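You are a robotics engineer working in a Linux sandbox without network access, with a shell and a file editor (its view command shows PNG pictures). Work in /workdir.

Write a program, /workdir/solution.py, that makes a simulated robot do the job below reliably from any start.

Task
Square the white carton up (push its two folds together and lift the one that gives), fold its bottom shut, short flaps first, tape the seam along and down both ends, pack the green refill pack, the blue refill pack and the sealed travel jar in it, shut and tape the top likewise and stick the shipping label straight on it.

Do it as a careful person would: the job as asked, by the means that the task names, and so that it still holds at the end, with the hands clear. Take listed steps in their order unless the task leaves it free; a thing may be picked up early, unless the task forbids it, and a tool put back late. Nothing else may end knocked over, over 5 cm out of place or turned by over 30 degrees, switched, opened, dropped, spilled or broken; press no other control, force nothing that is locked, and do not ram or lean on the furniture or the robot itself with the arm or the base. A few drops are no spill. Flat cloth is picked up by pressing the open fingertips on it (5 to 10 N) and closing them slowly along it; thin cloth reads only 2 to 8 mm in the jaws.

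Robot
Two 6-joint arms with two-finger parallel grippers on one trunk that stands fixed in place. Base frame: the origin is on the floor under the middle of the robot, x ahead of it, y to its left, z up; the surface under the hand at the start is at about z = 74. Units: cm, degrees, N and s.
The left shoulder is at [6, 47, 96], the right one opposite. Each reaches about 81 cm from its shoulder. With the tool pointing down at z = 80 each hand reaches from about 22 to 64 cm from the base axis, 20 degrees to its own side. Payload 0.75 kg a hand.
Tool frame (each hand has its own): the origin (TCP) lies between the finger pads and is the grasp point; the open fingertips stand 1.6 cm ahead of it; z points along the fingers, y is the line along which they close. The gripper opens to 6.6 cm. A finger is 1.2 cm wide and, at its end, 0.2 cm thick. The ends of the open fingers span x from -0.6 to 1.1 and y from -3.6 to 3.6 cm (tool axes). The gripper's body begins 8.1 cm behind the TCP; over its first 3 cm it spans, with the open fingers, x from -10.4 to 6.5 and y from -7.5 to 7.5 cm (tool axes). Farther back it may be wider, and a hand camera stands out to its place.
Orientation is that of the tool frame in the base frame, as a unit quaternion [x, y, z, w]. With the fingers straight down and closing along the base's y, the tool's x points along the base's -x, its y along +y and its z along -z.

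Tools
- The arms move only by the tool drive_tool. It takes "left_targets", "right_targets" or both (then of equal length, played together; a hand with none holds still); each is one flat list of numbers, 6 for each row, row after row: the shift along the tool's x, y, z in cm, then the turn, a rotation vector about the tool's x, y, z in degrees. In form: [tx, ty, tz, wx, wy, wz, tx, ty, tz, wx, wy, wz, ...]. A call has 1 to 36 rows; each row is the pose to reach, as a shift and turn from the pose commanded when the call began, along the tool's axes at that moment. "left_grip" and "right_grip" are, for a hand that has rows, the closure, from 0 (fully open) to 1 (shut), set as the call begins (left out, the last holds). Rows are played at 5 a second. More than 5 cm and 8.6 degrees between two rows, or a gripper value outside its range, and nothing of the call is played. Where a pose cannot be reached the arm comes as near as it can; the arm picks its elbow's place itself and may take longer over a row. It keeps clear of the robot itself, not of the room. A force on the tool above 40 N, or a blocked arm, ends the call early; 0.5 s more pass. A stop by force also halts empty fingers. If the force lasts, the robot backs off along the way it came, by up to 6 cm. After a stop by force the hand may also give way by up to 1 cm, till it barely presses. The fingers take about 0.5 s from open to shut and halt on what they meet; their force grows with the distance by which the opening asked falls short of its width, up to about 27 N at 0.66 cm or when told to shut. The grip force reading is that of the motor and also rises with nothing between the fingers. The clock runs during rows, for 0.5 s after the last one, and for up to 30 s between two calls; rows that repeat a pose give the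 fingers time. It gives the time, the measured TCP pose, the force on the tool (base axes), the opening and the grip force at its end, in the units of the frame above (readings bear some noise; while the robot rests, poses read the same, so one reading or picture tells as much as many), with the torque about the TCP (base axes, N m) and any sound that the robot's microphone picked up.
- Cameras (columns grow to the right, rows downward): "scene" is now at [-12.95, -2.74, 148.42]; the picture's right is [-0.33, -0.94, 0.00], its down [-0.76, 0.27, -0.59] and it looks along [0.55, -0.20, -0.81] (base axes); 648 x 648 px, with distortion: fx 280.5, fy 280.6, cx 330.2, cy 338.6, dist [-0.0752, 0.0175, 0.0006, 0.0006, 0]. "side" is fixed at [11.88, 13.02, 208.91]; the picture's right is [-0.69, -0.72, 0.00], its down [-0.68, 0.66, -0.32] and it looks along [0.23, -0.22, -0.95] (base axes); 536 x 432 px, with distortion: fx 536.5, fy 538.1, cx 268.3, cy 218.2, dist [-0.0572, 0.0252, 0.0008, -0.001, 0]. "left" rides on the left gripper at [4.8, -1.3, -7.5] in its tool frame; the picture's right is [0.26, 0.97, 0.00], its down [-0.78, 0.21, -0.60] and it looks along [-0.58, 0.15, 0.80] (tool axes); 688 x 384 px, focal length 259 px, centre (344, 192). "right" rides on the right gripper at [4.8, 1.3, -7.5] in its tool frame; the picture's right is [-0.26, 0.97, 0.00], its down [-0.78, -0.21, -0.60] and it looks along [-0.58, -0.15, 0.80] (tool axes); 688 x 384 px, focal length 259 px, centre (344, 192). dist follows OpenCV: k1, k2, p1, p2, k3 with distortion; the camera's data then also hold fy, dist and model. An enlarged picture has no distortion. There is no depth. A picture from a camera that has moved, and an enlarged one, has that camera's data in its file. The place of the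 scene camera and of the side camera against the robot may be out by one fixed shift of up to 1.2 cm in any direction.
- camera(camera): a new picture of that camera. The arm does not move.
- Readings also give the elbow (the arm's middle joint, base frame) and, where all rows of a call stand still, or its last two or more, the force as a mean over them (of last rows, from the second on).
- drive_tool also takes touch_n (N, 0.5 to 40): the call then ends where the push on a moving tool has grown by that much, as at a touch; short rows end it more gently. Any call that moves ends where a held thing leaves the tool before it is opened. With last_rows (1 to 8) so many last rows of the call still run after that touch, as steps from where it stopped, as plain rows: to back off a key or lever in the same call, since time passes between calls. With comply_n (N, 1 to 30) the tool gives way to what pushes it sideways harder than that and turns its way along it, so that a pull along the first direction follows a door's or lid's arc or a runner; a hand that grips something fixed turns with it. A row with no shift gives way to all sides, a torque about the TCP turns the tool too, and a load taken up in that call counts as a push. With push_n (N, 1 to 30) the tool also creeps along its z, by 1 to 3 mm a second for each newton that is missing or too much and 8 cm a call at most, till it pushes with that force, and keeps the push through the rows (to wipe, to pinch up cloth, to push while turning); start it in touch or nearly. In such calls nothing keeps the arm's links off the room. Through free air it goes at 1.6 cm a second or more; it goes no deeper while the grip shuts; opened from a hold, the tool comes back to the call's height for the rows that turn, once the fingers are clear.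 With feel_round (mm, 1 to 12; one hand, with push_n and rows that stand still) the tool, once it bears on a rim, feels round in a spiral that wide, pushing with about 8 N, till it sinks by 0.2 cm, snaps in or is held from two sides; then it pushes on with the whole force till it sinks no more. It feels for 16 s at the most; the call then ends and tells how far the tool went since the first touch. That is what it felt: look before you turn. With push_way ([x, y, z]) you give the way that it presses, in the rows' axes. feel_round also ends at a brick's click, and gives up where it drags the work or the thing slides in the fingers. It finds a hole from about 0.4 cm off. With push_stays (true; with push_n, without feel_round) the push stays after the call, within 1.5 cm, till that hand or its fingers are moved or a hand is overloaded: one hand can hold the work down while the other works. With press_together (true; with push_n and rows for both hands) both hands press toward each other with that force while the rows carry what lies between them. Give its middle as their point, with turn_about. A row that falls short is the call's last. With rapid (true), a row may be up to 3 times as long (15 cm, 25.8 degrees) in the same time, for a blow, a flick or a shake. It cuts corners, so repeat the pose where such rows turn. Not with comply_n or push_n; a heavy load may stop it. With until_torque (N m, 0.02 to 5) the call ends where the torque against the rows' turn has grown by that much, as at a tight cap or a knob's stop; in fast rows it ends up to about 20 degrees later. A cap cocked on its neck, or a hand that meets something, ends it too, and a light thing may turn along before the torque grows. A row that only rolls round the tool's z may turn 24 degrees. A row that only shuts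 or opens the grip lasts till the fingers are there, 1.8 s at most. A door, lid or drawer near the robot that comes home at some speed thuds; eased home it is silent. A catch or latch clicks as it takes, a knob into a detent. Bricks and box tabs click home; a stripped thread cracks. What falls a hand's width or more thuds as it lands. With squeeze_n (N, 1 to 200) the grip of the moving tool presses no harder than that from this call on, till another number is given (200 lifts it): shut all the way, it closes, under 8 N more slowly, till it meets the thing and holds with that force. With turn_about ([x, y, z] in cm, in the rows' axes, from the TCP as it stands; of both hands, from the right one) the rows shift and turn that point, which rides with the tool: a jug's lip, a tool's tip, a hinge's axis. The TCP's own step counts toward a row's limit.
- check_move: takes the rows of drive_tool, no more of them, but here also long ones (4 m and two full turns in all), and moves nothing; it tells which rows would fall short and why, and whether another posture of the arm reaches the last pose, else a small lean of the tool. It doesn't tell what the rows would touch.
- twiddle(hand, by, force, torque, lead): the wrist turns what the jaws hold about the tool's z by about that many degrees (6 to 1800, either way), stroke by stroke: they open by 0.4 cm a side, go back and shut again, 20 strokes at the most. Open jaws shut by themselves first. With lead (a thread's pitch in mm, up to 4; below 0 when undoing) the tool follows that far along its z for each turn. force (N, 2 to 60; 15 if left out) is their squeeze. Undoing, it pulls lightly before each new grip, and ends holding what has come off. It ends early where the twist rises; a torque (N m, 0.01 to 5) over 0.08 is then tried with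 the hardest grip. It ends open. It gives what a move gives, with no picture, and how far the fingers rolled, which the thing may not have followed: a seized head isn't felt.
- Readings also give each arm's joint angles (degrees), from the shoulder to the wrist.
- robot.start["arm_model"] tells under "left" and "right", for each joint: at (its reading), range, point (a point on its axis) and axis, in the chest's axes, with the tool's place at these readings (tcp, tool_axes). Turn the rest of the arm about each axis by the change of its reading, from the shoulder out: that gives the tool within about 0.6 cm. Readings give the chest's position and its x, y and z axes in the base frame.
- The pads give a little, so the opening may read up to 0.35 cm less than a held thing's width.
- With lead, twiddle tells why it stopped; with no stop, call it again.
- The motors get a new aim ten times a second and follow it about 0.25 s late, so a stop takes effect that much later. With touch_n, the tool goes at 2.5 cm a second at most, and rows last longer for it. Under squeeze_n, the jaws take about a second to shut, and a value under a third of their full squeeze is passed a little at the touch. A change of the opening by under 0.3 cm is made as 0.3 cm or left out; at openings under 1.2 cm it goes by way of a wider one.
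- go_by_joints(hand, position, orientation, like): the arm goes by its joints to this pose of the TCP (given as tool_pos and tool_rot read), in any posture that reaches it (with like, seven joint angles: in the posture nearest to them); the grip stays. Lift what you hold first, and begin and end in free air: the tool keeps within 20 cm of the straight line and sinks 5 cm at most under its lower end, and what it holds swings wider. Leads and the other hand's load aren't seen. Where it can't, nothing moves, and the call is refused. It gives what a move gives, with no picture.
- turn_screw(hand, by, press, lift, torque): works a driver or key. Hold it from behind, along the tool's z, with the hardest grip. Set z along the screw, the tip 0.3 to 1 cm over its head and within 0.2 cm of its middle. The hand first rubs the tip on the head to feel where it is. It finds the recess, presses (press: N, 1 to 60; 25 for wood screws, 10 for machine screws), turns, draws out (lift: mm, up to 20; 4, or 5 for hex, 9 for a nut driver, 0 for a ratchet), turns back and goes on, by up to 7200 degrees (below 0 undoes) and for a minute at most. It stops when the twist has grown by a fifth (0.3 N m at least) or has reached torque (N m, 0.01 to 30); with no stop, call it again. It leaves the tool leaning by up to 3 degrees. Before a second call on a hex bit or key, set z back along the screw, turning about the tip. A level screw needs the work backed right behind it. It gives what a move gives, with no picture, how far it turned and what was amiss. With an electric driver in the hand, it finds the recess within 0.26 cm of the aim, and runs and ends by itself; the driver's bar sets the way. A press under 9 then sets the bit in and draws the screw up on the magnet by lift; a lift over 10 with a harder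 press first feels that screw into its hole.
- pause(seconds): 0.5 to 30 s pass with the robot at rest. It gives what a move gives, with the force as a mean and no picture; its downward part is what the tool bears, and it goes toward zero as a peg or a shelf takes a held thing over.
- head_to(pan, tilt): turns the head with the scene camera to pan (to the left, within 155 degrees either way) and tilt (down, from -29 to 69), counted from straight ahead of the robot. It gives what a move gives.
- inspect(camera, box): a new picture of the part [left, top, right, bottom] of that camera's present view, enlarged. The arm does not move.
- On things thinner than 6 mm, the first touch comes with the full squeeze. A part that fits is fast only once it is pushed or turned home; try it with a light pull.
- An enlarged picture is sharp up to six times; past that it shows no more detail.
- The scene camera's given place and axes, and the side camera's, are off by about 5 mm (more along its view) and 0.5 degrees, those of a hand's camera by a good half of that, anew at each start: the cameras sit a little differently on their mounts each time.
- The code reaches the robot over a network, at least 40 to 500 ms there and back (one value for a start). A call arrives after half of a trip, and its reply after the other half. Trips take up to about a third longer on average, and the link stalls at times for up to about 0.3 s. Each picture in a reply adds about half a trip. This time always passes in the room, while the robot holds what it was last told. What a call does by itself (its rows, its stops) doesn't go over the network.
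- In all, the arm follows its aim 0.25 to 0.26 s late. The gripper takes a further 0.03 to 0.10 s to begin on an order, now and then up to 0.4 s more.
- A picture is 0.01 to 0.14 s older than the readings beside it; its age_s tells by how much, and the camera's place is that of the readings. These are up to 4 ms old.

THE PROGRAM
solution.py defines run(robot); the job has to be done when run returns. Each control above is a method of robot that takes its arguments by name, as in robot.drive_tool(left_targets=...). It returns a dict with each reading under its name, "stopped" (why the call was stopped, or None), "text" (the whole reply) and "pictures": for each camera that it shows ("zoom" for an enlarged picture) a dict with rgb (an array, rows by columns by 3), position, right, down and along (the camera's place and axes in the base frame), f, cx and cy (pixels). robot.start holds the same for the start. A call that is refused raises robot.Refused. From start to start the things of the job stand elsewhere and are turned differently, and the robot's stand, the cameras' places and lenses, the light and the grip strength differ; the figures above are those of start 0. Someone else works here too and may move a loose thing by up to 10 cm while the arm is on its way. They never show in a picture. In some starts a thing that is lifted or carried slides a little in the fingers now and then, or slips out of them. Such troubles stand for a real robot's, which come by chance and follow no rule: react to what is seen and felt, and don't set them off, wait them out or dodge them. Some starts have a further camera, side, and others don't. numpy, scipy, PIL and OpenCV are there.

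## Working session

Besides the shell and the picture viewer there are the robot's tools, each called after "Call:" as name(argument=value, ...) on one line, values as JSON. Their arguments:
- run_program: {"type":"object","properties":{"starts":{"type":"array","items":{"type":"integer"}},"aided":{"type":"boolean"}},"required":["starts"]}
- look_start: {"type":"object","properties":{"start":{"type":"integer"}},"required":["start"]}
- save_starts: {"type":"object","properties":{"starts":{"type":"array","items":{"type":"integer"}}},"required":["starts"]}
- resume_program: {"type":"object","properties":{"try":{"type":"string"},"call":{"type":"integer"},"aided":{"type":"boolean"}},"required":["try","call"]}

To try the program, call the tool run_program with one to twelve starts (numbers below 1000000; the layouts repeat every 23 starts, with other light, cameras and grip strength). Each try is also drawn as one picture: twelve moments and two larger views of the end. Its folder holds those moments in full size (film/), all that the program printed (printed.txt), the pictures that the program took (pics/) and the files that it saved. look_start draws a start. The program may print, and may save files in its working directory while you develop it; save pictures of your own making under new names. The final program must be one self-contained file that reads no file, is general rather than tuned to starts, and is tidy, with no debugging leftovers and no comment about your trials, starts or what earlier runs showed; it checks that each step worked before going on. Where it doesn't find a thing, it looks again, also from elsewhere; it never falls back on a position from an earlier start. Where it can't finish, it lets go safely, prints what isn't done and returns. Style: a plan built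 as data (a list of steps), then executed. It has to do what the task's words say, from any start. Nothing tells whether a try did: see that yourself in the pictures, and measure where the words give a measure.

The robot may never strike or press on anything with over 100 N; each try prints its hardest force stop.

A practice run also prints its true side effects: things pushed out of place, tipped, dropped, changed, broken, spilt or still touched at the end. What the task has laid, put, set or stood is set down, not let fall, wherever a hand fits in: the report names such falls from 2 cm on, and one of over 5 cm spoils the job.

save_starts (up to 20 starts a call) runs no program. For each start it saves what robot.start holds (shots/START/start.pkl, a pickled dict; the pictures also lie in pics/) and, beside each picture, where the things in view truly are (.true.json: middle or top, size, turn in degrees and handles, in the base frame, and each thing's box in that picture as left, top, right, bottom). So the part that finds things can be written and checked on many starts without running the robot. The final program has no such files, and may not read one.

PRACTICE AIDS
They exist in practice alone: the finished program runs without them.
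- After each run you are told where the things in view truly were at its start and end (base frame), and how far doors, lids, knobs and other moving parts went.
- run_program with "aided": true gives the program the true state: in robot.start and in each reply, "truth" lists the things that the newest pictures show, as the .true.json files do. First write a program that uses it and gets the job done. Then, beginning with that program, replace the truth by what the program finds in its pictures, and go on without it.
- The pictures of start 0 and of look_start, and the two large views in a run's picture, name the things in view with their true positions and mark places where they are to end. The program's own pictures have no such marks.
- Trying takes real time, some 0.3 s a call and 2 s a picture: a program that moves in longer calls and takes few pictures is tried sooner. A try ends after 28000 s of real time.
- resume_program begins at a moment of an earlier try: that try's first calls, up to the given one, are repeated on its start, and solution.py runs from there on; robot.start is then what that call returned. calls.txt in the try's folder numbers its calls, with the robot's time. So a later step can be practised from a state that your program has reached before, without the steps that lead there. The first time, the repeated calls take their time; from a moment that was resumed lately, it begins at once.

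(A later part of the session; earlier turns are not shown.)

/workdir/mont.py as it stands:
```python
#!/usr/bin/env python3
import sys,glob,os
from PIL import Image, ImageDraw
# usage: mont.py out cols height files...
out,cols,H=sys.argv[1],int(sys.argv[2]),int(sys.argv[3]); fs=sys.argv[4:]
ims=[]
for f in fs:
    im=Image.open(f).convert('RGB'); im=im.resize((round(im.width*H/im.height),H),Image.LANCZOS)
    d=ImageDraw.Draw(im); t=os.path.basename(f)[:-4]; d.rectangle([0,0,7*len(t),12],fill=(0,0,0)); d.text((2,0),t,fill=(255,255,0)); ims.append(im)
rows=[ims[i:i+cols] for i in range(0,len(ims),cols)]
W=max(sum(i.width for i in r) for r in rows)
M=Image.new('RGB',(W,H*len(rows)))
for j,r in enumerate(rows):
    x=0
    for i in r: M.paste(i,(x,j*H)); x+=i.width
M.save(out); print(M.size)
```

```bash
cd /workdir; cat src/f_job.py; cat dev/aid.py dev/s1.py
```

```text
# ---------------------------------------------------------------- the job

class Job(Sight):
    """The steps of the job. `flat` is the frame of the lying carton, in the middle of the wall that it
    lies on; `top` is that of the standing one, in the middle of its upper end. In both, x runs along the
    long walls to the robot's right, y away from the robot and z up."""

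    def __init__(self, robot):
        super().__init__(robot)
        self.left, self.right = self.driver.arms

    # ---- choosing places

    def clearance(self, poses, balls, skip=()):
        """The gap between a thing made of balls, at each pose, and the other things."""
        boxes = [PLATFORM] + [box for name, box in self.driver.blocks.items() if name not in skip]
        balls = placed(np.asarray(poses), balls)
        return np.min([box_gap(box, balls).min(-1) for box in boxes], 0)

    def footing(self, poses, points):
        """How far inside the table's front edge these points of a thing stay."""
        return carry(np.asarray(poses), points)[..., 0].min(-1) - self.edge

    def station(self, places, merit, moves, wish, skip=('carton',), enough=2.5):
        """The place at which the arms have room for all moves, [(arm, ways)], as near as can be to a wish."""
        for arm, ways in moves:
            keep = merit > min(merit.max() - 6, -1)
            places, merit = places[keep], merit[keep]
            merit = np.minimum(merit, self.driver.merit(arm, places[:, None, None] @ np.asarray(ways), skip).max(1))
        away = norm(spot(places) - spot(wish)) + 0.2 * norm(turn_of(inverse(wish) @ places))
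        best = np.argmax(np.minimum(merit, enough) - 0.04 * away)
        self.margin = merit[best]
        return places[best]

    def grid(self, z, ys, yaws):
        return np.array([level(x, y, z, yaw) for x, y, yaw in product(self.edge + np.arange(4, 21, 1.5), ys, yaws)])

    def clear_away(self, arm, up=6):
        """Lift a hand off what it touches, and park it."""
        self.driver.nudge(arm, up * Z)
        self.driver.park(arm)

    # ---- getting to know the place

    def survey(self):
        driver, calibration = self.driver, self.calibration
        driver.blocks = {'unseen': (shift(45, -15, 78), vec(40, 70, 6.5)), 'leaflet': (shift(78, -20, 87), vec(20, 40, 14))}
        for arm in driver.arms:
            driver.park(arm, OPEN)
        backdrop = self.eye.look(vec(50, -12, TABLE), 55)
        for arm in driver.arms:
            for pose in calibration.poses(arm, backdrop, 8):
                driver.travel(arm, pose)
                calibration.sight(arm)
            driver.park(arm)
        calibration.solve()
        if len(calibration.sightings) < 16 or np.median(norm(calibration.misses(calibration.errors))) > 0.2:
            raise Trouble('the fingertips were not seen well enough')
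        self.see_all()
        for arm in driver.arms:
            ways = [[tool((x, y, TABLE + z), -Z, Y) for z in (5, -1)]
                    for x in self.edge + np.arange(6, 25, 2) for y in np.arange(-30 + 35 * (arm is self.left), 40, 3)]
            above, below = driver.choose(arm, ways, gap=0)
            driver.travel(arm, above, 0)
            driver.line(arm, shift(-3 * Z) @ above)
            if not driver.line(arm, shift(-1.5 * Z) @ below, step=0.3, touch_n=8):
                if abs(carry(arm.pose, TIP)[2] - TABLE) < 1:
                    calibration.touches.append((arm, arm.read))
            self.clear_away(arm)
        calibration.solve()
        self.see_all()

    # ---- the goods

    @staticmethod
    def grasps(name):
        """Ways to hold one of the goods, in its own axes."""
        depth = GOODS[name][2] - 2.4
        turns = range(0, 360, 20) if name == 'jar' else (0, 180)
        return np.array([spin(Z, turn) @ shift(0, 0, depth + 1) @ spin(Y, -tilt) @ tool((0, 0, -1), -Z, Y)
                         for tilt in (0, 15, -15, 30, -30, 42, -42) for turn in turns])

    def take(self, arm, name, grasp):
        """Pick one of the goods up; tells whether it is in the hand."""
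        driver = self.driver
        for _ in range(3):
            pose = self.goods[name] @ grasp
            if driver.merit(arm, [shift(6 * Z) @ pose, pose], [name]) < 0:
                return False
            driver.travel(arm, shift(6 * Z) @ pose, OPEN)
            driver.settle(arm, shift(6 * Z) @ pose)
            if not self.see_item(name):
                break
        driver.nudge(arm, -3.8 * Z, step=1.5)
        driver.settle(arm, shift(2.2 * Z) @ pose)
        driver.nudge(arm, -2.4 * Z, step=1, touch_n=20)
        held = abs(driver.grip(arm, 0) - 2 * GOODS[name][1] + 0.15) < 0.5
        if held:
            del driver.blocks[name]
            self.hold = inverse(arm.pose) @ self.goods[name]
            arm.load = placed(self.hold, box_balls(GOODS[name]))
        driver.line(arm, shift(4 * Z) @ arm.aim, None if held else OPEN, step=1)
        return held

    def move_item(self, arm, name, spots):
        """Set one of the goods down on the first of these spots that suits the arm."""
        driver, start = self.driver, self.goods[name]
        grasps = self.grasps(name)
        merit = driver.merit(arm, (start @ grasps)[:, None], [name])
        merit = np.minimum(merit, driver.merit(arm, (spots[:, None] @ grasps)[:, :, None], [name]))
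        merit = np.minimum(merit, self.clearance(spots, box_balls(GOODS[name]), [name])[:, None] - 2)
        if merit.max() < 0.3:
            return False
        k, g = np.unravel_index(np.argmax(merit > min(merit.max(), 2.5) - 0.3), merit.shape)
        if self.take(arm, name, grasps[g]):
            goal = spots[k] @ inverse(self.hold)
            driver.travel(arm, shift(3 * Z) @ goal, upright=True, step=3)
            driver.line(arm, shift(-0.7 * Z) @ goal, step=0.6)
            driver.grip(arm, OPEN)
            arm.load = arm.load[:0]
            self.set_item(name, spots[k])
            driver.nudge(arm, 7 * Z)
        self.see_item(name)
        return True

    def clear_goods(self):
        """Stand the goods at the left, out of the carton's way."""
        def spots(name, xs, ys, yaws):
            return np.array([level(x, y, TABLE + GOODS[name][2], yaw) for y, x, yaw in product(ys, xs, yaws)])

        for _ in range(8):
            waiting = sorted((n for n in GOODS if self.goods[n][1, 3] < 23), key=lambda n: -self.goods[n][1, 3])
            if not waiting:
                return self.driver.park(self.left)
            if not any(self.move_item(self.left, name, spots(name, np.arange(54, self.edge + 8, -2), (35, 31, 27), (0, -30)))
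                       for name in waiting):
                self.driver.park(self.left)
                name = waiting[0]
                self.move_item(self.right, name, spots(name, self.edge + np.arange(6, 20, 2), (8, 5, 2, -1), (90, 60, 120)))
                self.driver.park(self.right)
        raise Trouble('the goods could not be moved out of the way')

    # ---- squaring the carton up

    DRAG = tool((8, 0, 0), -Z, X)
    STOP = tool((-11.7, 0, 0), (sin(40), 0, -cos(40)), X)
    PUSH = tool((0, 0, 0), (-sin(35), 0, -cos(35)), Y)
    LEAN = tool((1, 0, 2 * SIDE + CARD), (sin(45), 0, -cos(45)), X)
    LIP = shift(0, -11.3, 2 * SIDE + CARD / 2) @ spin(Z, 25) @ spin(X, -15) @ frame(0 * Z, Y, Z)

    def fold_arc(self, angles, slack=0.0):
        return [shift(END + 15.3 * cos(a) - slack, 0, 0.3 + 15.3 * sin(a)) @ self.PUSH for a in angles]

    def drag_flat(self):
        """Draw the flat carton to where both hands reach its folds."""
        driver, arm = self.driver, self.right
        places = self.grid(TABLE, np.arange(-28, 1, 2), range(-110, -59, 10))
        merit = np.minimum(self.clearance(places, tube_balls((2, 45, 90, 115, 142)), ['carton']),
                           self.footing(places, [(-END, -2, 0), (28, -2, 0)]))
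        goal = self.station(places, merit, [
            (self.left, either([self.STOP, shift(-4, 0, 3) @ self.STOP])),
            (self.left, either([self.LEAN, shift(-8, 0, -5) @ self.LEAN])),
            (arm, either(self.fold_arc((0, 45, 90)))), (arm, either([self.DRAG])),
            (arm, either([self.LIP, self.LIP @ shift(0, 0, -5)]))], level(self.edge + 9, -8, TABLE, -90))
        for _ in range(4):
            self.see_lying()
            start = self.flat
            if strides(start, goal, 1.5, 5) < 1:
                return
            ways = [[between(a, b, s) for a, b in ((start, via), (via, goal)) for s in np.linspace(0, 1, 5)]
                    for via in (between(start, goal, 0.5), level(goal[0, 3], start[1, 3], TABLE, heading(goal)),
                                level(goal[0, 3], start[1, 3], TABLE, heading(start)))]
            way = np.array(max(ways, key=lambda way: min(2, self.clearance(way[2:], tube_balls([2]), ['carton']).min())))
            way = driver.choose(arm, either(way @ self.DRAG), ['carton'])
            driver.travel(arm, shift(5 * Z) @ way[0], OPEN)
            if not self.see_lying():
                driver.line(arm, shift(-1.0 * Z) @ way[0], step=0.8)
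                driver.line(arm, shift(-1.0 * Z) @ way, step=1, turn=3)
                driver.nudge(arm, 8 * Z)
                self.flat = goal
        raise Trouble('the flat carton could not be drawn into reach')

    def square_up(self):
        """Push the two folds together, lift the right one, and bend the walls on past the square."""
        driver, left, right = self.driver, self.left, self.right
        self.see_lying()
        flat, skip = self.flat, ['carton']
        stop = driver.choose(left, either([flat @ self.STOP]), skip, 0)[0]
        arc = driver.choose(right, either(flat @ self.fold_arc((0, 45, 90))), skip, 0)
        push = inverse(flat @ self.fold_arc([0])[0]) @ arc[0]

        def at_fold(x, z):
            return flat @ shift(x, 0, z) @ self.PUSH @ push

        def at_stop(x, z):
            return shift(flat[:3, :3] @ (x, 0, z)) @ stop

        driver.travel(left, at_stop(-2, 4), 0)
        driver.travel(right, at_fold(29, 4), 0)
        driver.lines({left: [at_stop(-2, 1), at_stop(-1.5, -0.7), at_stop(0.3, -0.7)],
                      right: [at_fold(29, 1), at_fold(28.5, -0.5), at_fold(25, -0.5)]}, step=0.6)
        for x, z in ((22, -0.3), (21.5, 3), (20.5, 5), (19.5, 5), (18.5, 5)):
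            driver.line(right, at_fold(x, z), step=0.6)
            if z > 4 and self.see_fold() > 10:
                break
        else:
            raise Trouble('neither fold gave')
        flat = self.flat
        driver.line(right, flat @ self.fold_arc((25, 35, 45, 60, 75, 86), 1.8) @ push, step=0.8)
        driver.line(left, [at_stop(-4, 2), at_stop(-5, 19)])
        self.see_lying()
        lean = driver.choose(left, either(self.flat @ [self.LEAN, shift(-8, 0, -5) @ self.LEAN]), skip, 0)[0]

        def at_top(x, z):
            return shift(self.flat[:3, :3] @ (x, 0, z)) @ lean

        driver.line(left, at_top(0, 3.5))
        driver.line(left, at_top(0, -2), step=0.8)
        driver.line(right, [shift(4 * Z) @ right.aim, shift(flat[:3, :3] @ (12, 0, 10)) @ right.aim])
        driver.line(left, [at_top(-3, -2), at_top(-6, -3.6), at_top(-7.5, -6.6)], step=0.7)
        driver.line(left, [at_top(-3, -2), at_top(0, 1), at_top(0, 6)], step=1)
        self.shear = 88
        self.see_lying()
        driver.park(left)
        if abs(self.shear - 90) > 14:
            raise Trouble('the carton does not stay square')

    def stand_up(self):
        """Take the upper bottom flap and stand the carton on its top flaps."""
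        driver, arm = self.driver, self.right
        goal = self.closing_place(ON_FLAPS)
        middle = self.flat @ shift(2 * SIDE * cos(self.shear) / 2, 0, SIDE + CARD / 2)
        lip = inverse(middle) @ self.flat @ shift(2 * SIDE * cos(self.shear), 0, 0) @ self.LIP
        end = goal @ shift(-WALL * Z) @ spin(X, -90)
        way = driver.choose(arm, either([middle @ lip, shift(12 * Z) @ middle @ lip,
                                         shift(10 * Z) @ between(middle, end, 0.5) @ lip, shift(6 * Z) @ end @ lip]), ['carton'])
        driver.travel(arm, way[0] @ shift(0, 0, -6), 5.5)
        driver.line(arm, way[0], step=1.5)
        if not 0.05 < driver.grip(arm, 0) < 0.8:
            raise Trouble('the flap was missed')
        del driver.blocks['carton']
        driver.line(arm, way[1:], step=1.5, turn=5, rest=3)
        self.top = goal
        driver.nudge(arm, -6.3 * Z, step=0.7)
        driver.grip(arm, 4.5)
        driver.line(arm, arm.aim @ shift(0, 0, -7))
        self.see_standing()

    # ---- folding an end shut

    def short_flap(self, end):
        """Key poses at the short flap of one end (-1 left, 1 right): over it, folding it in, pinched."""
        def at(x, z, gap=OPEN):
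            return tool((end * (x + gap / 2), 0, z), -Z, X)
        arc = [at(END - 5 * sin(a) + 0.4 * cos(a), 5 * cos(a) + 0.4 * sin(a) - 0.4) for a in (0, 25, 50, 70, 90)]
        return np.array([at(13.5, 12), at(13.5, 5), *arc, at(6.3, -2.7), at(END - 0.9, -2.7, 1.3)])

    def clamp(self):
        return np.array([tool((END, 0, z), -Z, X) for z in (11, -1.3)])

    @staticmethod
    def inside(way):
        """Both rolls of an upright hand, set off so that its small camera passes between the long flaps."""
        return either(way) @ shift(-1.8, 0, 0)

    def closing_place(self, z):
        places = self.grid(z, np.arange(-18, 7, 2), range(-110, -59, 10))
        merit = np.minimum(self.clearance(places, box_balls((END, SIDE, 13.6), (0, 0, -6)), ['carton']) - 1,
                           self.footing(places, corners((END, SIDE, 0))))
        return self.station(places, merit, [(self.left, self.inside(self.short_flap(-1)[[0, 6, 8]])),
                                            (self.right, self.inside(self.short_flap(1)[[0, 6, 8]]))],
                            level(self.edge + 11, -8, z, -90))


import pickle,base64,time,json,io,zlib
from PIL import Image
np.set_printoptions(precision=1,suppress=True,linewidth=170)
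class Count:
    def __init__(s,r,n=0): s._r=r; s.n=n; s.start=r.start; s.Refused=r.Refused; s.T={}; s.time=r.start['time']; s.note(r.start)
    def note(s,r):
        s.time=r.get('time',s.time); s.fresh=r.get('truth') or []
        for t in s.fresh: s.T[t['name'].replace('white carton ','')]=dict(t,time=s.time)
    def __getattr__(s,k):
        f=getattr(s._r,k)
        def g(**kw):
            s.n+=1; r=f(**kw); s.note(r)
            ex=[l for l in r.get('text','').split('\n') if 'heard' in l or 'reach' in l]
            if r.get('stopped') or ex: print('   [%d %s]'%(s.n,k),(r.get('stopped') or '')[:90],[e[:110] for e in ex])
            return r
        return g
def P(T): return '(%.1f %.1f %.1f y%.0f)'%(*spot(T),heading(T))
def rep(j,tag,*arms):
    for a in arms or j.driver.arms: print('  ',tag,a.name[0],'tip',carry(a.pose,TIP),'err',spot(a.pose)-spot(a.aim),'F',a.force,'w',a.gap,'ease %.1f'%a.ease(a.pose))
def truth(j):
    r=j.driver.robot; T={}; j.packs={}
    for c in('scene','side'):
        try: r.camera(camera=c)
        except Exception: continue
        for t in r.fresh:
            T[t['name'].replace('white carton ','')]=t
            if t['name']=='refill pack': j.packs[tuple(t['centre'])]=t
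    return T
def snap(j,name,point=None,half=22):
    if point is None: point=spot(j.top) if hasattr(j,'top') else carry(j.flat,(6,0,5))
    v=j.eye.look(point,half); j.k=getattr(j,'k',0)+1; n='v%03d_%s'%(j.k,name); Image.fromarray(np.asarray(v.picture['rgb'])).save(n+'.png')
    meta=dict(pic={k:x for k,x in v.picture.items() if k!='rgb'},fix=j.eye.fix,truth=j.driver.robot.fresh,arms=[(a.name,a.pose,a.gap,a.load) for a in j.driver.arms],state={k:x for k,x in j.__dict__.items() if k in('flat','top','shear','gun','goods','edge','hold')},blocks=j.driver.blocks)
    pickle.dump(meta,open(n+'.pkl','wb')); return v
def angles(T): return ' '.join('%s=%d'%(''.join(x[0] for x in n.split()),t['now']) for n,t in sorted(T.items()) if 'now' in t)
def tube(T):
    """centre, u along front wall, v toward top flaps, shear"""
    g=lambda n:np.array(T[n]['centre']) if n in T else None
    w=[n for n in('left wall','right wall','back wall') if n in T]
    th=T[w[0]]['now'] if w[0]!='back wall' else 180-T[w[0]]['now']; v=-unit(T[w[0]]['axis'])
    n=[n for n in T if n.endswith('flap') and n.startswith(('front','back'))][0]
    u=unit(T[n]['axis'])*(1 if n.startswith('front')==('top' in n) else -1); e=u*cos(th)+np.cross(u,v)*sin(th)
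    M=[c+d for c,d in((g('white carton'),e*7.5+np.cross(u,v)*.175),(g('back wall'),-e*7.5-np.cross(u,v)*.175)) if c is not None]
    if not M: M=[c+d for c,d in((g('left wall'),u*END),(g('right wall'),-u*END)) if c is not None]
    return np.mean(M,0),u,v,th
def true_gun(j,T):
    t=T['blue tape gun']; H=np.array(t['handles'][0]); d=unit(np.array(t['centre'])-H)
    y0=j.right.pose[:3,1] if len(j.right.load) or t['tilt']>3 else np.cross(Z,d); y0=unit(y0-d*(d@y0)); best=None
    for y1 in(y0,-y0):
      for ph in np.arange(-15,15.1,0.25):
        y=spin(d,ph)[:3,:3]@y1; a=d*cos(10.5)-y*sin(10.5); bb=y*cos(10.5)+d*sin(10.5); n=np.cross(a,bb)
        e=wrap(atan(a[1],a[0])-t['yaw'])**2*(a[0]**2+a[1]**2)+(np.degrees(np.arccos(np.clip(n[2],-1,1)))-t['tilt'])**2+0.003*ph*ph+(50 if bb[1]<0 else 0)
        if best is None or e<best[0]: best=(e,a,bb,n)
    e,a,bb,n=best; return frame(H+a*23.15-bb*3.8,n,bb)
class Aided(Job):
    def see_all(j):
        T=truth(j); T0=j.driver.robot.T; B=j.driver.blocks; B.pop('unseen',None)
        v=j.eye.look(vec(40,-10,74),50); xs=np.arange(15,40,.2); G=np.nanmedian(v.at(v.pixel(np.dstack([*np.meshgrid(xs,np.arange(-45,35,1.)),np.full((80,len(xs)),74.)])),v.grey),0)
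        j.edge=xs[np.nonzero(G<0.65*np.median(G[-15:]))[0].max()]+.2
        for n,t in zip(('green pack','blue pack'),j.packs.values()): j.set_item(n,level(*t['centre'],t['yaw']))
        t=T0['sealed travel jar']; j.set_item('jar',level(*t['centre'],0))
        t=T0['shipping label']; j.label=level(*t['centre'],wrap(t['yaw']+90,180)); B['feeder']=(j.label@shift(1.4,0,-3.8),FEEDER)
        j.set_gun(true_gun(j,T0)); j.see_lying()
        c=carry(j.flat,(7.5,0,0)); B['leaflet']=(shift(max(c[0]+26,68),c[1],87),vec(9,24,14))
        print('edge %.1f'%j.edge,'gun',P(j.gun),'label',P(j.label),'cal',j.calibration.errors[:6].round(2).tolist())
    def see_item(j,name):
        T=truth(j); old=j.goods[name]; c=[T['sealed travel jar']] if name=='jar' and 'sealed travel jar' in T else [] if name=='jar' else list(j.packs.values())
        c=[t for t in c if all(norm(t['centre']-spot(g))>2 for n,g in j.goods.items() if n!=name)]
        if not c: print('   unseen',name); return False
        t=min(c,key=lambda t:norm(t['centre']-spot(old))); new=level(*t['centre'],heading(old)+(0 if name=='jar' else wrap(t['yaw']-heading(old),180)))
        j.set_item(name,new); m=strides(old,new,.5,5)>1
        if m or t['tilt']: print('   moved',name,P(old),P(new),t['tilt'])
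        return m
    def see_lying(j):
        T=truth(j); M,u,v,th=tube(T); old=getattr(j,'flat',None); C=M-u*7.5*cos(th)
        j.set_lying(level(C[0],C[1],74,atan(u[1],u[0])),th); print('   lying',P(j.flat),'z %.1f'%M[2],th); snap(j,'lying',half=26)
        return old is not None and strides(old,j.flat,1,4)>1
    def see_fold(j):
        j.see_lying(); rep(j,'fold',j.right); return j.shear
    def see_standing(j,flaps=FLAP):
        T=truth(j); M,u,v,th=tube(T); old=j.top; up=v*np.sign(v[2]); u=u*np.sign(u@old[:3,0]); O=M+up*WALL; j.shear=th
        j.set_standing(level(O[0],O[1],old[2,3],atan(u[1],u[0])),flaps); print('   top',P(j.top),'was',P(old),'z %.1f tilt %.0f'%(O[2],np.degrees(np.arccos(min(1,up[2])))),angles(T)); snap(j,'top')
        return strides(old,j.top,1,4)>1
def mark(j,i):
    r=j.driver.robot; keep=j.calibration.sightings,j.eye.whole; j.driver.robot=j.eye.robot=None; j.calibration.sightings=[]
    w=j.eye.whole=View(dict(j.eye.whole.picture,rgb=np.zeros((648,648,3),np.uint8)),j.eye.fix); reply=j.driver.reply; j.driver.reply={k:x for k,x in reply.items() if k not in('pictures','truth')}
    own=lambda o:{k:x for k,x in o.__dict__.items() if k not in('driver','eye','calibration','left','right','arms','whole','robot','sightings','touches') and not isinstance(x,(View,Arm))}
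    st=dict(n=r.n,i=i,job=own(j),driver=own(j.driver),left=own(j.left),right=own(j.right),eye=own(j.eye),pic={k:x for k,x in w.picture.items() if k!='rgb'})
    pickle.dump(st,open('mark_%s.pkl'%i,'wb')); j.driver.robot=j.eye.robot=r; j.calibration.sightings,j.eye.whole=keep; j.driver.reply=reply
def begin(robot,cls):
    if 'RESUME' not in globals(): return cls(Count(robot)),0
    st=pickle.loads(base64.b64decode(RESUME)); r=Count(robot,st['n']); j=cls.__new__(cls); j.__dict__.update(st['job'])
    d=j.driver=Driver.__new__(Driver); d.__dict__.update(st['driver']); d.robot=r; d.left,d.right=d.arms=j.left,j.right=Arm('left'),Arm('right'); j.left.__dict__.update(st['left']); j.right.__dict__.update(st['right'])
    e=j.eye=Eye.__new__(Eye); e.__dict__.update(st['eye']); e.robot=r; e.whole=View(dict(st['pic'],rgb=np.zeros((648,648,3),np.uint8)),e.fix); j.calibration=Calibration(d,e)
    return j,st['i']
def run(robot):
    j,i0=begin(robot,Aided)
    for i,(name,*args) in list(enumerate(STEPS))[i0:]:
        t0=time.process_time()
        try: (getattr(j,name) if hasattr(j,name) else lambda *a:globals()[name](j,*a))(*args)
        except Trouble as e: print('TROUBLE',name,e); rep(j,'at'); snap(j,'trouble',half=30); return
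        mark(j,i+1); print('#%d %s done: call %d t=%.0f cpu %.0f margin %.1f'%(i+1,name,j.driver.robot.n,j.driver.robot.time,time.process_time()-t0,getattr(j,'margin',0)))
STEPS=[('survey',),('clear_goods',),('drag_flat',),('square_up',),('stand_up',)]
```

```bash
cd /workdir; cat res.sh last.sh dev/draw.py; ls dev; ls runs | tail -5; cat dev/e33.py 2>/dev/null | head -80
```

```text
#!/bin/bash
# res.sh run mark [offset]: embed a saved state
python3 - "$1" "$2" "${3:-0}" <<'P'
import sys,base64,pickle,glob
f=glob.glob('/workdir/runs/%s*/mark_%s.pkl'%(sys.argv[1],sys.argv[2]))[0]; d=pickle.load(open(f,'rb')); d['n']+=int(sys.argv[3])
open('/workdir/solution.py','a').write('\nRESUME=%r\n'%base64.b64encode(pickle.dumps(d)).decode()); print(f.split('/')[-2],'call',d['n'])
P
#!/bin/bash
# last.sh lines cols height [glob]
d=$(ls -d /workdir/runs/* | tail -1); head -${1:-0} $d/printed.txt | cut -c1-250
rm -f /workdir/tmp/m.png; [ -n "$2" ] && python3 /workdir/mont.py /workdir/tmp/m.png $2 $3 $d/${4:-v*}.png
def draw(view,model,im=None,k=1):
    im=np.array(view.picture['rgb']) if im is None else im
    for p,m in zip(view.pixel(model[:,:3]),model):
        if m[6]==EDGE: cv2.circle(im,np.int32(p*k*8).tolist(),10,(255,0,0),-1,shift=3)
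        elif m[7]>0: cv2.circle(im,np.int32(p*k*8).tolist(),8,(0,255,255),-1,shift=3)
    return im
def sheet(ims,cols,size,out='/workdir/tmp/m.png'):
    ims=[cv2.resize(i,(size,size*i.shape[0]//i.shape[1]),interpolation=cv2.INTER_AREA) for i in ims]; ims+=[ims[0]*0]*(-len(ims)%cols)
    cv2.imwrite(out,np.vstack([np.hstack(ims[i:i+cols]) for i in range(0,len(ims),cols)])[...,::-1])
aid.py
c1.py
draw.py
e1.py
e10.py
e11.py
e12.py
e13.py
e14.py
e15.py
e16.py
e17.py
e18.py
e19.py
e2.py
e20.py
e21.py
e22.py
e23.py
e24.py
e25.py
e26.py
e27.py
e28.py
e29.py
e3.py
e30.py
e31.py
e32.py
e33.py
e34.py
e35.py
e36.py
e37.py
e38.py
e39.py
e4.py
e40.py
e41.py
e42.py
e43.py
e44.py
e45.py
e46.py
e47.py
e48.py
e49.py
e5.py
e50.py
e51.py
e52.py
e6.py
e7.py
e8.py
e9.py
gun0.py
kin.py
lay.py
lib0.py
lib1.py
s1.py
viz.py
x0.py
x1.py
x2.py
x3.py
076_start4
077_start12
077_start20
077_start4
078_start4
def run(robot):
    b=bot(robot); b.cam('scene')
    K=Box(b); H,n=hinge(b,'right bottom flap'); H=H-n*0.17
    def clampR(d,m):
        R=frame(-Z,n*m); return H-R[:,0]*2.5+Z*(d+1.6),R
    m=max((1,-1),key=lambda m:feasible(b,'right',[clampR(0,m)])); print('clampR',[(m,feasible(b,'right',[clampR(0,m)]),-clampR(0,m)[1][:,0]) for m in(1,-1)])
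    b.jgo(left=K.E(-1,18,5,8,4.6),right=clampR(10,m),lg=G(4.6),rg=G(5)); b.go(right=clampR(-1.0,m),step=1.5,hold=1); b.grip('right',1,squeeze_n=200); b.rep('clampR','right'); K.look()
    # square frame hung on the held wall
    p,R=b.cmd['right']; Q=rot(Z,-102-np.degrees(np.arctan2(-n[1],-n[0]))); u=Q@-n; O=V(34,-16,K.O[2]); p1=O+u*11+Q@(p-H); p1[2]=p[2]
    b.go(right=[(p+Z*1.5,R),(p1+Z*1.5,Q@R),(p1,Q@R)],step=1,turn=3,hold=1); K.see(); b.mark('held')
    arc=lambda al,r=4.5:(10.83-r*sn(al),-0.45+r*cs(al))
    b.go(left=K.E(-1,14,5,5,4.6)); b.go(left=[K.E(-1,arc(al)[0],5,arc(al)[1],4.6) for al in(0,25,50,70,90)]+[K.E(-1,6.5,5,-1.7,4.6)],step=1,hold=1); K.look('lsweep'); b.rep('lsweep')
    b.grip('left',1,squeeze_n=200); K.look(); b.grip('right',G(4)); b.by(right=Z*10); b.rep('clamp','left'); K.see('clamp'); b.mark('clamp')
    g=3.0
    def path(m):
        F=lambda *a,**k:K.fork(*a,m=m,**k)
        A=[F(16,2,10,g,0),F(14,2,4.5,g,0)]+[F(arc(al)[0]+0.5,2,arc(al)[1],g,0) for al in(0,25,50,70,90)]+[F(6.8,2,-1,g,0)]
        Bq=[F(6.8,2.2,-1.1,g,10),F(6.8,2.5,-1.1,g,22),F(6.8,3.0,-1.1,g,36)]
        C=[F(6.8,r*sn(t),r*cs(t),g,l,outer=True) for r,t,l in((2.5,38,30),(4.5,42,25),(5,60,22))]
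        D=[F(6.8,r*sn(t),r*cs(t),g,l,outer=True) for r,t,l in((5,75,12),(5,90,3))]+[F(6.8,5,-1.2,g,0,outer=True)]
        return A,Bq,C,D
    m=max((1,-1),key=lambda m:feasible(b,'right',sum(path(m),[]))); print('fork',[(m,feasible(b,'right',sum(path(m),[]))) for m in(1,-1)])
    A,Bq,C,D=path(m)
    b.jgo(right=A[0],rg=G(g)); b.go(right=A[1:],step=1,hold=1); K.look('sweep'); b.rep('sweep'); b.mark('sweep')
    b.go(right=Bq,step=1,turn=4,hold=1); K.look('roll'); b.rep('roll')
    b.go(right=C,step=0.7,turn=4,hold=1); K.look('c'); b.rep('c','right')
    b.go(right=D,step=0.7,turn=4,hold=1); K.look('d'); b.rep('d','right'); b.mark('far')
```

View /workdir/start0/pics/000_scene.png

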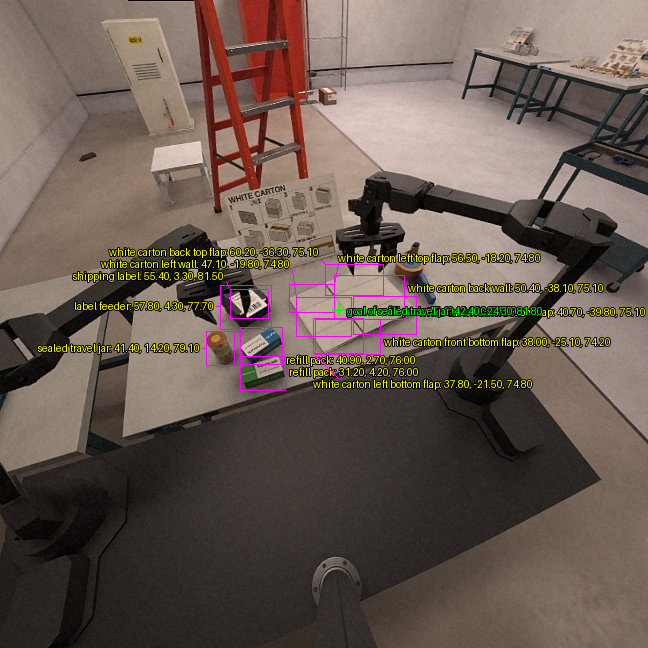

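```bash
cd /workdir; for f in e37 e50 e51 e52; do echo "## $f"; cat dev/$f.py; done; grep -n "class Box" -A45 dev/lib1.py | cut -c1-260
```

```text
## e37
def run(robot):
    b=bot(robot); b.cam('scene')
    K=Box(b); K.O=V(33.1,-15.25,93.65); K.u=rot(Z,-93)@X; K.w=np.cross(Z,K.u)
    def both(L,**kw): b.go(left=[EP(K,-1,a,r*sn(l),r*cs(l),l) for a,r,l in L],right=[EP(K,1,a,r*sn(l),r*cs(l),l) for a,r,l in L],hold=1,**kw)
    both([(7.6,3.5,72)],step=0.7,turn=4); K.look(); b.rep('72')
    b.grip('right',G(2)); b.go(right=EP(K,1,14,5,5,65),step=1.5); K.see('rel')
    T=lambda a,s,h:EP(K,1,a,s,h,0,el=45)
    b.go(right=T(13,0,8),rg=1); b.go(right=T(5,-1,6))
    b.go(right=[T(5,5*sn(t),5*cs(t)+.5) for t in(15,40,60,80)]+[T(5,5,-1.2)],step=1,hold=1); K.look('far'); b.rep('far')
    b.grip('left',G(2)); p,R=b.cmd['left']; b.go(left=(p-R[:,2]*8,R),step=1.5); K.see('rel2'); b.mark('far')
    u,w=K.u,K.w
    zz=rot(Z,-25)@w*cs(38)-Z*sn(38)
    N=lambda c,d,a=-2:tipat(K.B(a,c,d),zz,rot(Z,-25)@-u)
    b.go(left=(K.B(-14,-8,9),b.cmd['left'][1]),lg=1); b.jgo(left=N(-8,7))
    b.go(left=[N(-7.33+5.8*sn(t),5.8*cs(t)+.5) for t in(15,40,60,75)]+[N(0,1),N(1.5,0.5),N(1.5,-1.2)],step=1,hold=1); b.rep('across','left')
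    K.look('both'); b.by(right=Z*10); K.look('held'); b.mark('held')
## e50
def run(robot):
    b=bot(robot); b.cam('scene')
    K=Box(b); arc=lambda al,r=5:(10.83-r*sn(al)+.4*cs(al),-0.45+r*cs(al)+.4*sn(al))
    for e in(1,-1):
        c=-2.5; m=-e
        P=lambda a,h,gap=6.6:SP(K,e,a,h,90,m,c,gap)
        A=[P(13,12),P(13,5)]+[P(*arc(al)) for al in(0,25,50,70,90)] if e>0 else [P(6,12),P(6,4)]
        C=A+[P(6,-2.7)]; D=P(10.83-.9,-2.7,1.3)
        print(e,'%.0f'%feasible(b,'right',C+[D]),'mount',-D[1][:,0])
        b.jgo(right=C[0],rg=0); b.go(right=C[1:],step=1,hold=1); K.look('down'); b.rep('down','right')
        b.go(right=D,rg=G(1.3),step=0.9,hold=3); K.look('crease'); b.rep('crease','right')
        b.go(right=C[-1],rg=0,step=0.9); b.go(right=P(6,12),step=2); K.see('after')
        if e>0:
            b.grip('left',G(4)); p,R=b.cmd['left']; b.go(left=(p-R[:,2]*16,R),step=1.5); K.see()
    b.mark('creased')
## e51
def run(robot):
    import pickle
    b=bot(robot); b.cam('scene')
    def packs(): 
        T={}
        for c in('scene','left'):
            for t in robot.camera(camera=c)['truth']:
                if t['name']=='refill pack': T[tuple(t['centre'])]=t
        return list(T.values())
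    t=min(packs(),key=lambda t:t['centre'][0]); c=np.array(t['centre']); a=rot(Z,t['yaw'])@X
    if a[1]>0: a=-a
    R=frame(-Z,np.cross(Z,a)); P=c+Z*0.5
    b.jgo(right=(V(25,-55,110),DOWN))
    b.jgo(left=(P+Z*14,R),lg=0); b.go(left=(P,R),step=2,hold=1); b.grip('left',1); b.rep('g','left'); out=[]
    def rec():
        b.go(left=(None,None),hold=2); p,R=b.pose('left'); T=packs()
        if T:
            t=min(T,key=lambda t:np.linalg.norm(t['centre']-p))
            if np.linalg.norm(t['centre']-p)<5: out.append((p,R,b.q('left'),t,b.cmd['left'],b.last['left_contact_force']))
    rec(); b.by(left=Z*18); rec()
    rng=np.random.default_rng(0); n=0
    while n<32:
        p=V(rng.uniform(28,48),rng.uniform(-12,25),rng.uniform(97,106)); el=rng.choice([90,65,40]); az=rng.uniform(-110,10)
        z=rot(Z,az)@X*cs(el)-Z*sn(el); R=frame(z,np.cross(Z,rot(Z,az)@X))@rot(Z,rng.choice([0,90,-90]))
        c=[k for k in ik('left',p,R) if margin(k)>8 and k[4]>15]
        if not c or np.linalg.norm(p-R[:,2]*HAND-SH['left'])>57: continue
        b.jgo(left=(p,R),step=4.5,turn=8); rec(); n+=1
    pickle.dump(out,open('pose.pkl','wb')); print(len(out))
## e52
def run(robot):
    import pickle
    b=bot(robot); b.cam('scene'); out=[]
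    b.jgo(left=(V(25,45,110),DOWN)); b.jgo(right=(V(25,-55,110),DOWN)); b.cam('scene'); out.append(b.zoom('scene',V(42,-15,74),40,'bg'))
    C=V(36,-18,84); d=unit(C-b.cams['scene']['position']); r=unit(np.cross(d,Z)); dn=np.cross(d,r)
    for i,(z,roll) in enumerate([(dn,0),(dn,90),(dn,-90),(-r,0),(-r,90),(-Z,0),(-Z,60),(unit(-r-Z),30)]):
        R=frame(z,np.cross(z,d))@rot(Z,roll)
        if not [k for k in ik('right',C,R) if margin(k)>3 and k[4]>10]: R=R@rot(Z,180)
        if not [k for k in ik('right',C,R) if margin(k)>3 and k[4]>10]: continue
        b.jgo(right=(C+Z*6,R),rg=0); b.go(right=(C+Z*(4 if abs(z[2])<.3 else 0),R),hold=2); p,R=b.pose('right')
        out.append((b.zoom('scene',p-R[:,2]*4,14,'f%d'%i),p,R,b.last['right_width'])); print(i,b.q('right'),R[:,0]@d,R[:,1]@d)
    pickle.dump(out,open('f.pkl','wb'))
```

```bash
cd /workdir; for f in gun0 e45 e46 e47; do echo "## $f"; cat dev/$f.py | cut -c1-300; done
```

```text
## gun0
def gunpose(b):
    b.tr.pop('blue tape gun',None)
    for c in('side','scene','right'):
        b.cam(c)
        if 'blue tape gun' in b.tr: break
    else: print('    gun not seen'); return None,None
    t=b.tr['blue tape gun']; H=np.array(t['handles'][0]); C=np.array(t['centre']); print('    gun',H,C-H,t['yaw'],t['tilt']); return H,C
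def pickgun(b):
    H,C=gunpose(b)
    a=rot(Z,b.tr['blue tape gun']['yaw'])@X; bb=np.cross(Z,a)
    def tool(p): return frame(rot(bb,p)@a,bb)
    R=tool(90); P=H
    b.go(right=(P+Z*10,R),rg=0.2)
    b.go(right=(P,R),step=1.5)
    b.grip('right',1)
    N=H+a*24-Z*2.9
    def at(th): return N+rot(bb,th)@(P-N)
    b.go(right=[(at(t)+Z*1.5-a*t/70*(H[0]-24),tool(90-t/70*25)) for t in range(10,71,10)],step=1.5)
    b.by(right=[0,0,4],step=1)
    b.go(right=(V(34,-50,104),DOWN),step=1.5,turn=4); gunpose(b)
O=V(0,-3.8,23.15)
def gun(roller,lean,yaw=0,side=0):
    R=rot(Z,yaw)@rot(Y,side)@rot(X,lean)@DOWN; return np.array(roller)-R@O,R
def press(b,h,d,F,step=0.4,n=14):
    d=unit(d)
    for i in range(n):
        b.by(**{h:d*step})
        if -np.array(b.last[h+'_contact_force'])@d>F: break
    b.rep('press',h)

def seek(b,h,d,step=0.5,n=16,back=0.0,verbose=False):
    d=unit(d); b.by(**{h:d*1.2},step=0.6); S=[b.pose(h)[0]@d]
    for i in range(n):
        b.by(**{h:d*step}); S.append(b.pose(h)[0]@d)
        if len(S)>2 and S[-1]-S[-3]<step*0.9: break
    print('seek',h,np.diff(S)); b.rep('seek',h)
    return b.pose(h)[0]
## e45
def run(robot):
    b=bot(robot); b.cam('scene')
    K=Box(b); P=V(36,-48,108)
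    b.go(right=[(P,rot(Y,-52)@DOWN)],turn=3,hold=4); b.go(right=(P,rot(Y,-30)@DOWN),turn=3,hold=2)
    T=gunstate(b,K)
    g=lambda a,c,h,l:GP(K,a,c,h,l,T)
    for w in[(4,0,4,35),(4,0,-1,35),(10,0,-1,35),(10,0,-1,25),(13,0,4,25)]: print(w,'%.0f'%feasible(b,'right',[g(*w)]),end=' ')
    b.go(right=[g(14,9,4,30),g(7,9,4,35),g(5,0,4,35)],step=2,turn=4); T=gunstate(b,K,'over'); b.mark('over',T=T); K.look('over')
    for h in(1.5,0,-1.5): b.go(right=g(5+(1.5-h)*0.7,0,h,35),step=0.5); gunstate(b,K,'down')
    K.look('down')
    for a in(10,13): b.go(right=g(a,0,-1.5,30),step=0.5); gunstate(b,K,'pull')
    K.look('pulled')
    b.go(right=g(13,0,5,25),step=0.5); gunstate(b,K,'up'); K.look('up')
## e46
def run(robot):
    b=bot(robot); b.cam('scene')
    K=Box(b); T=gunstate(b,K)
    g=lambda a,c,h,l:GP(K,a,c,h,l,T)
    b.go(right=g(3.5,0,3,35),step=1); T=gunstate(b,K); b.go(right=g(3.5,0,2.3,35),step=1); T=gunstate(b,K)
    for h in(1.8,1.4,1.0,0.6,0.2): b.go(right=g(3.5+(1.8-h)*.6,0,h,35),step=0.5); gunstate(b,K,'down')
    K.look('down'); c=0
    for a in(5.5,6.5,7.5,8.5,9.5,10.5,11.5): c-=K.q[1]*0.7; b.go(right=g(a,c,0.2,35),step=0.5); gunstate(b,K,'pull')
    K.look('pulled'); b.mark('pulled',T=T,c=c)
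    for w in[(13,c,-1,40),(12,c,-3,45),(12,c,-5,50),(12,c,-5,40)]: print(w,'%.0f'%feasible(b,'right',[g(*w)]),end=' ')
## e47
def run(robot):
    b=bot(robot); b.cam('scene')
    K=Box(b); T=b.v['T']; c=b.v['c']
    g=lambda a,c,h,l:GP(K,a,c,h,l,T)
    b.go(right=g(12.5,c,-1.2,35),step=0.5); gunstate(b,K,'harder'); K.look('a')
    for a in(10.5,8.5,7): b.go(right=g(a,c,-1.2,35),step=0.5); gunstate(b,K,'back')
    K.look('b')
    b.go(right=g(8,c,-2.4,35),step=0.5); gunstate(b,K,'harder')
    for a in(10,12,14): b.go(right=g(a,c,-2.4,35),step=0.5); gunstate(b,K,'fwd')
    K.look('c')
    b.go(right=g(13,c,5,30),step=0.5); gunstate(b,K,'up'); K.look('d')
```

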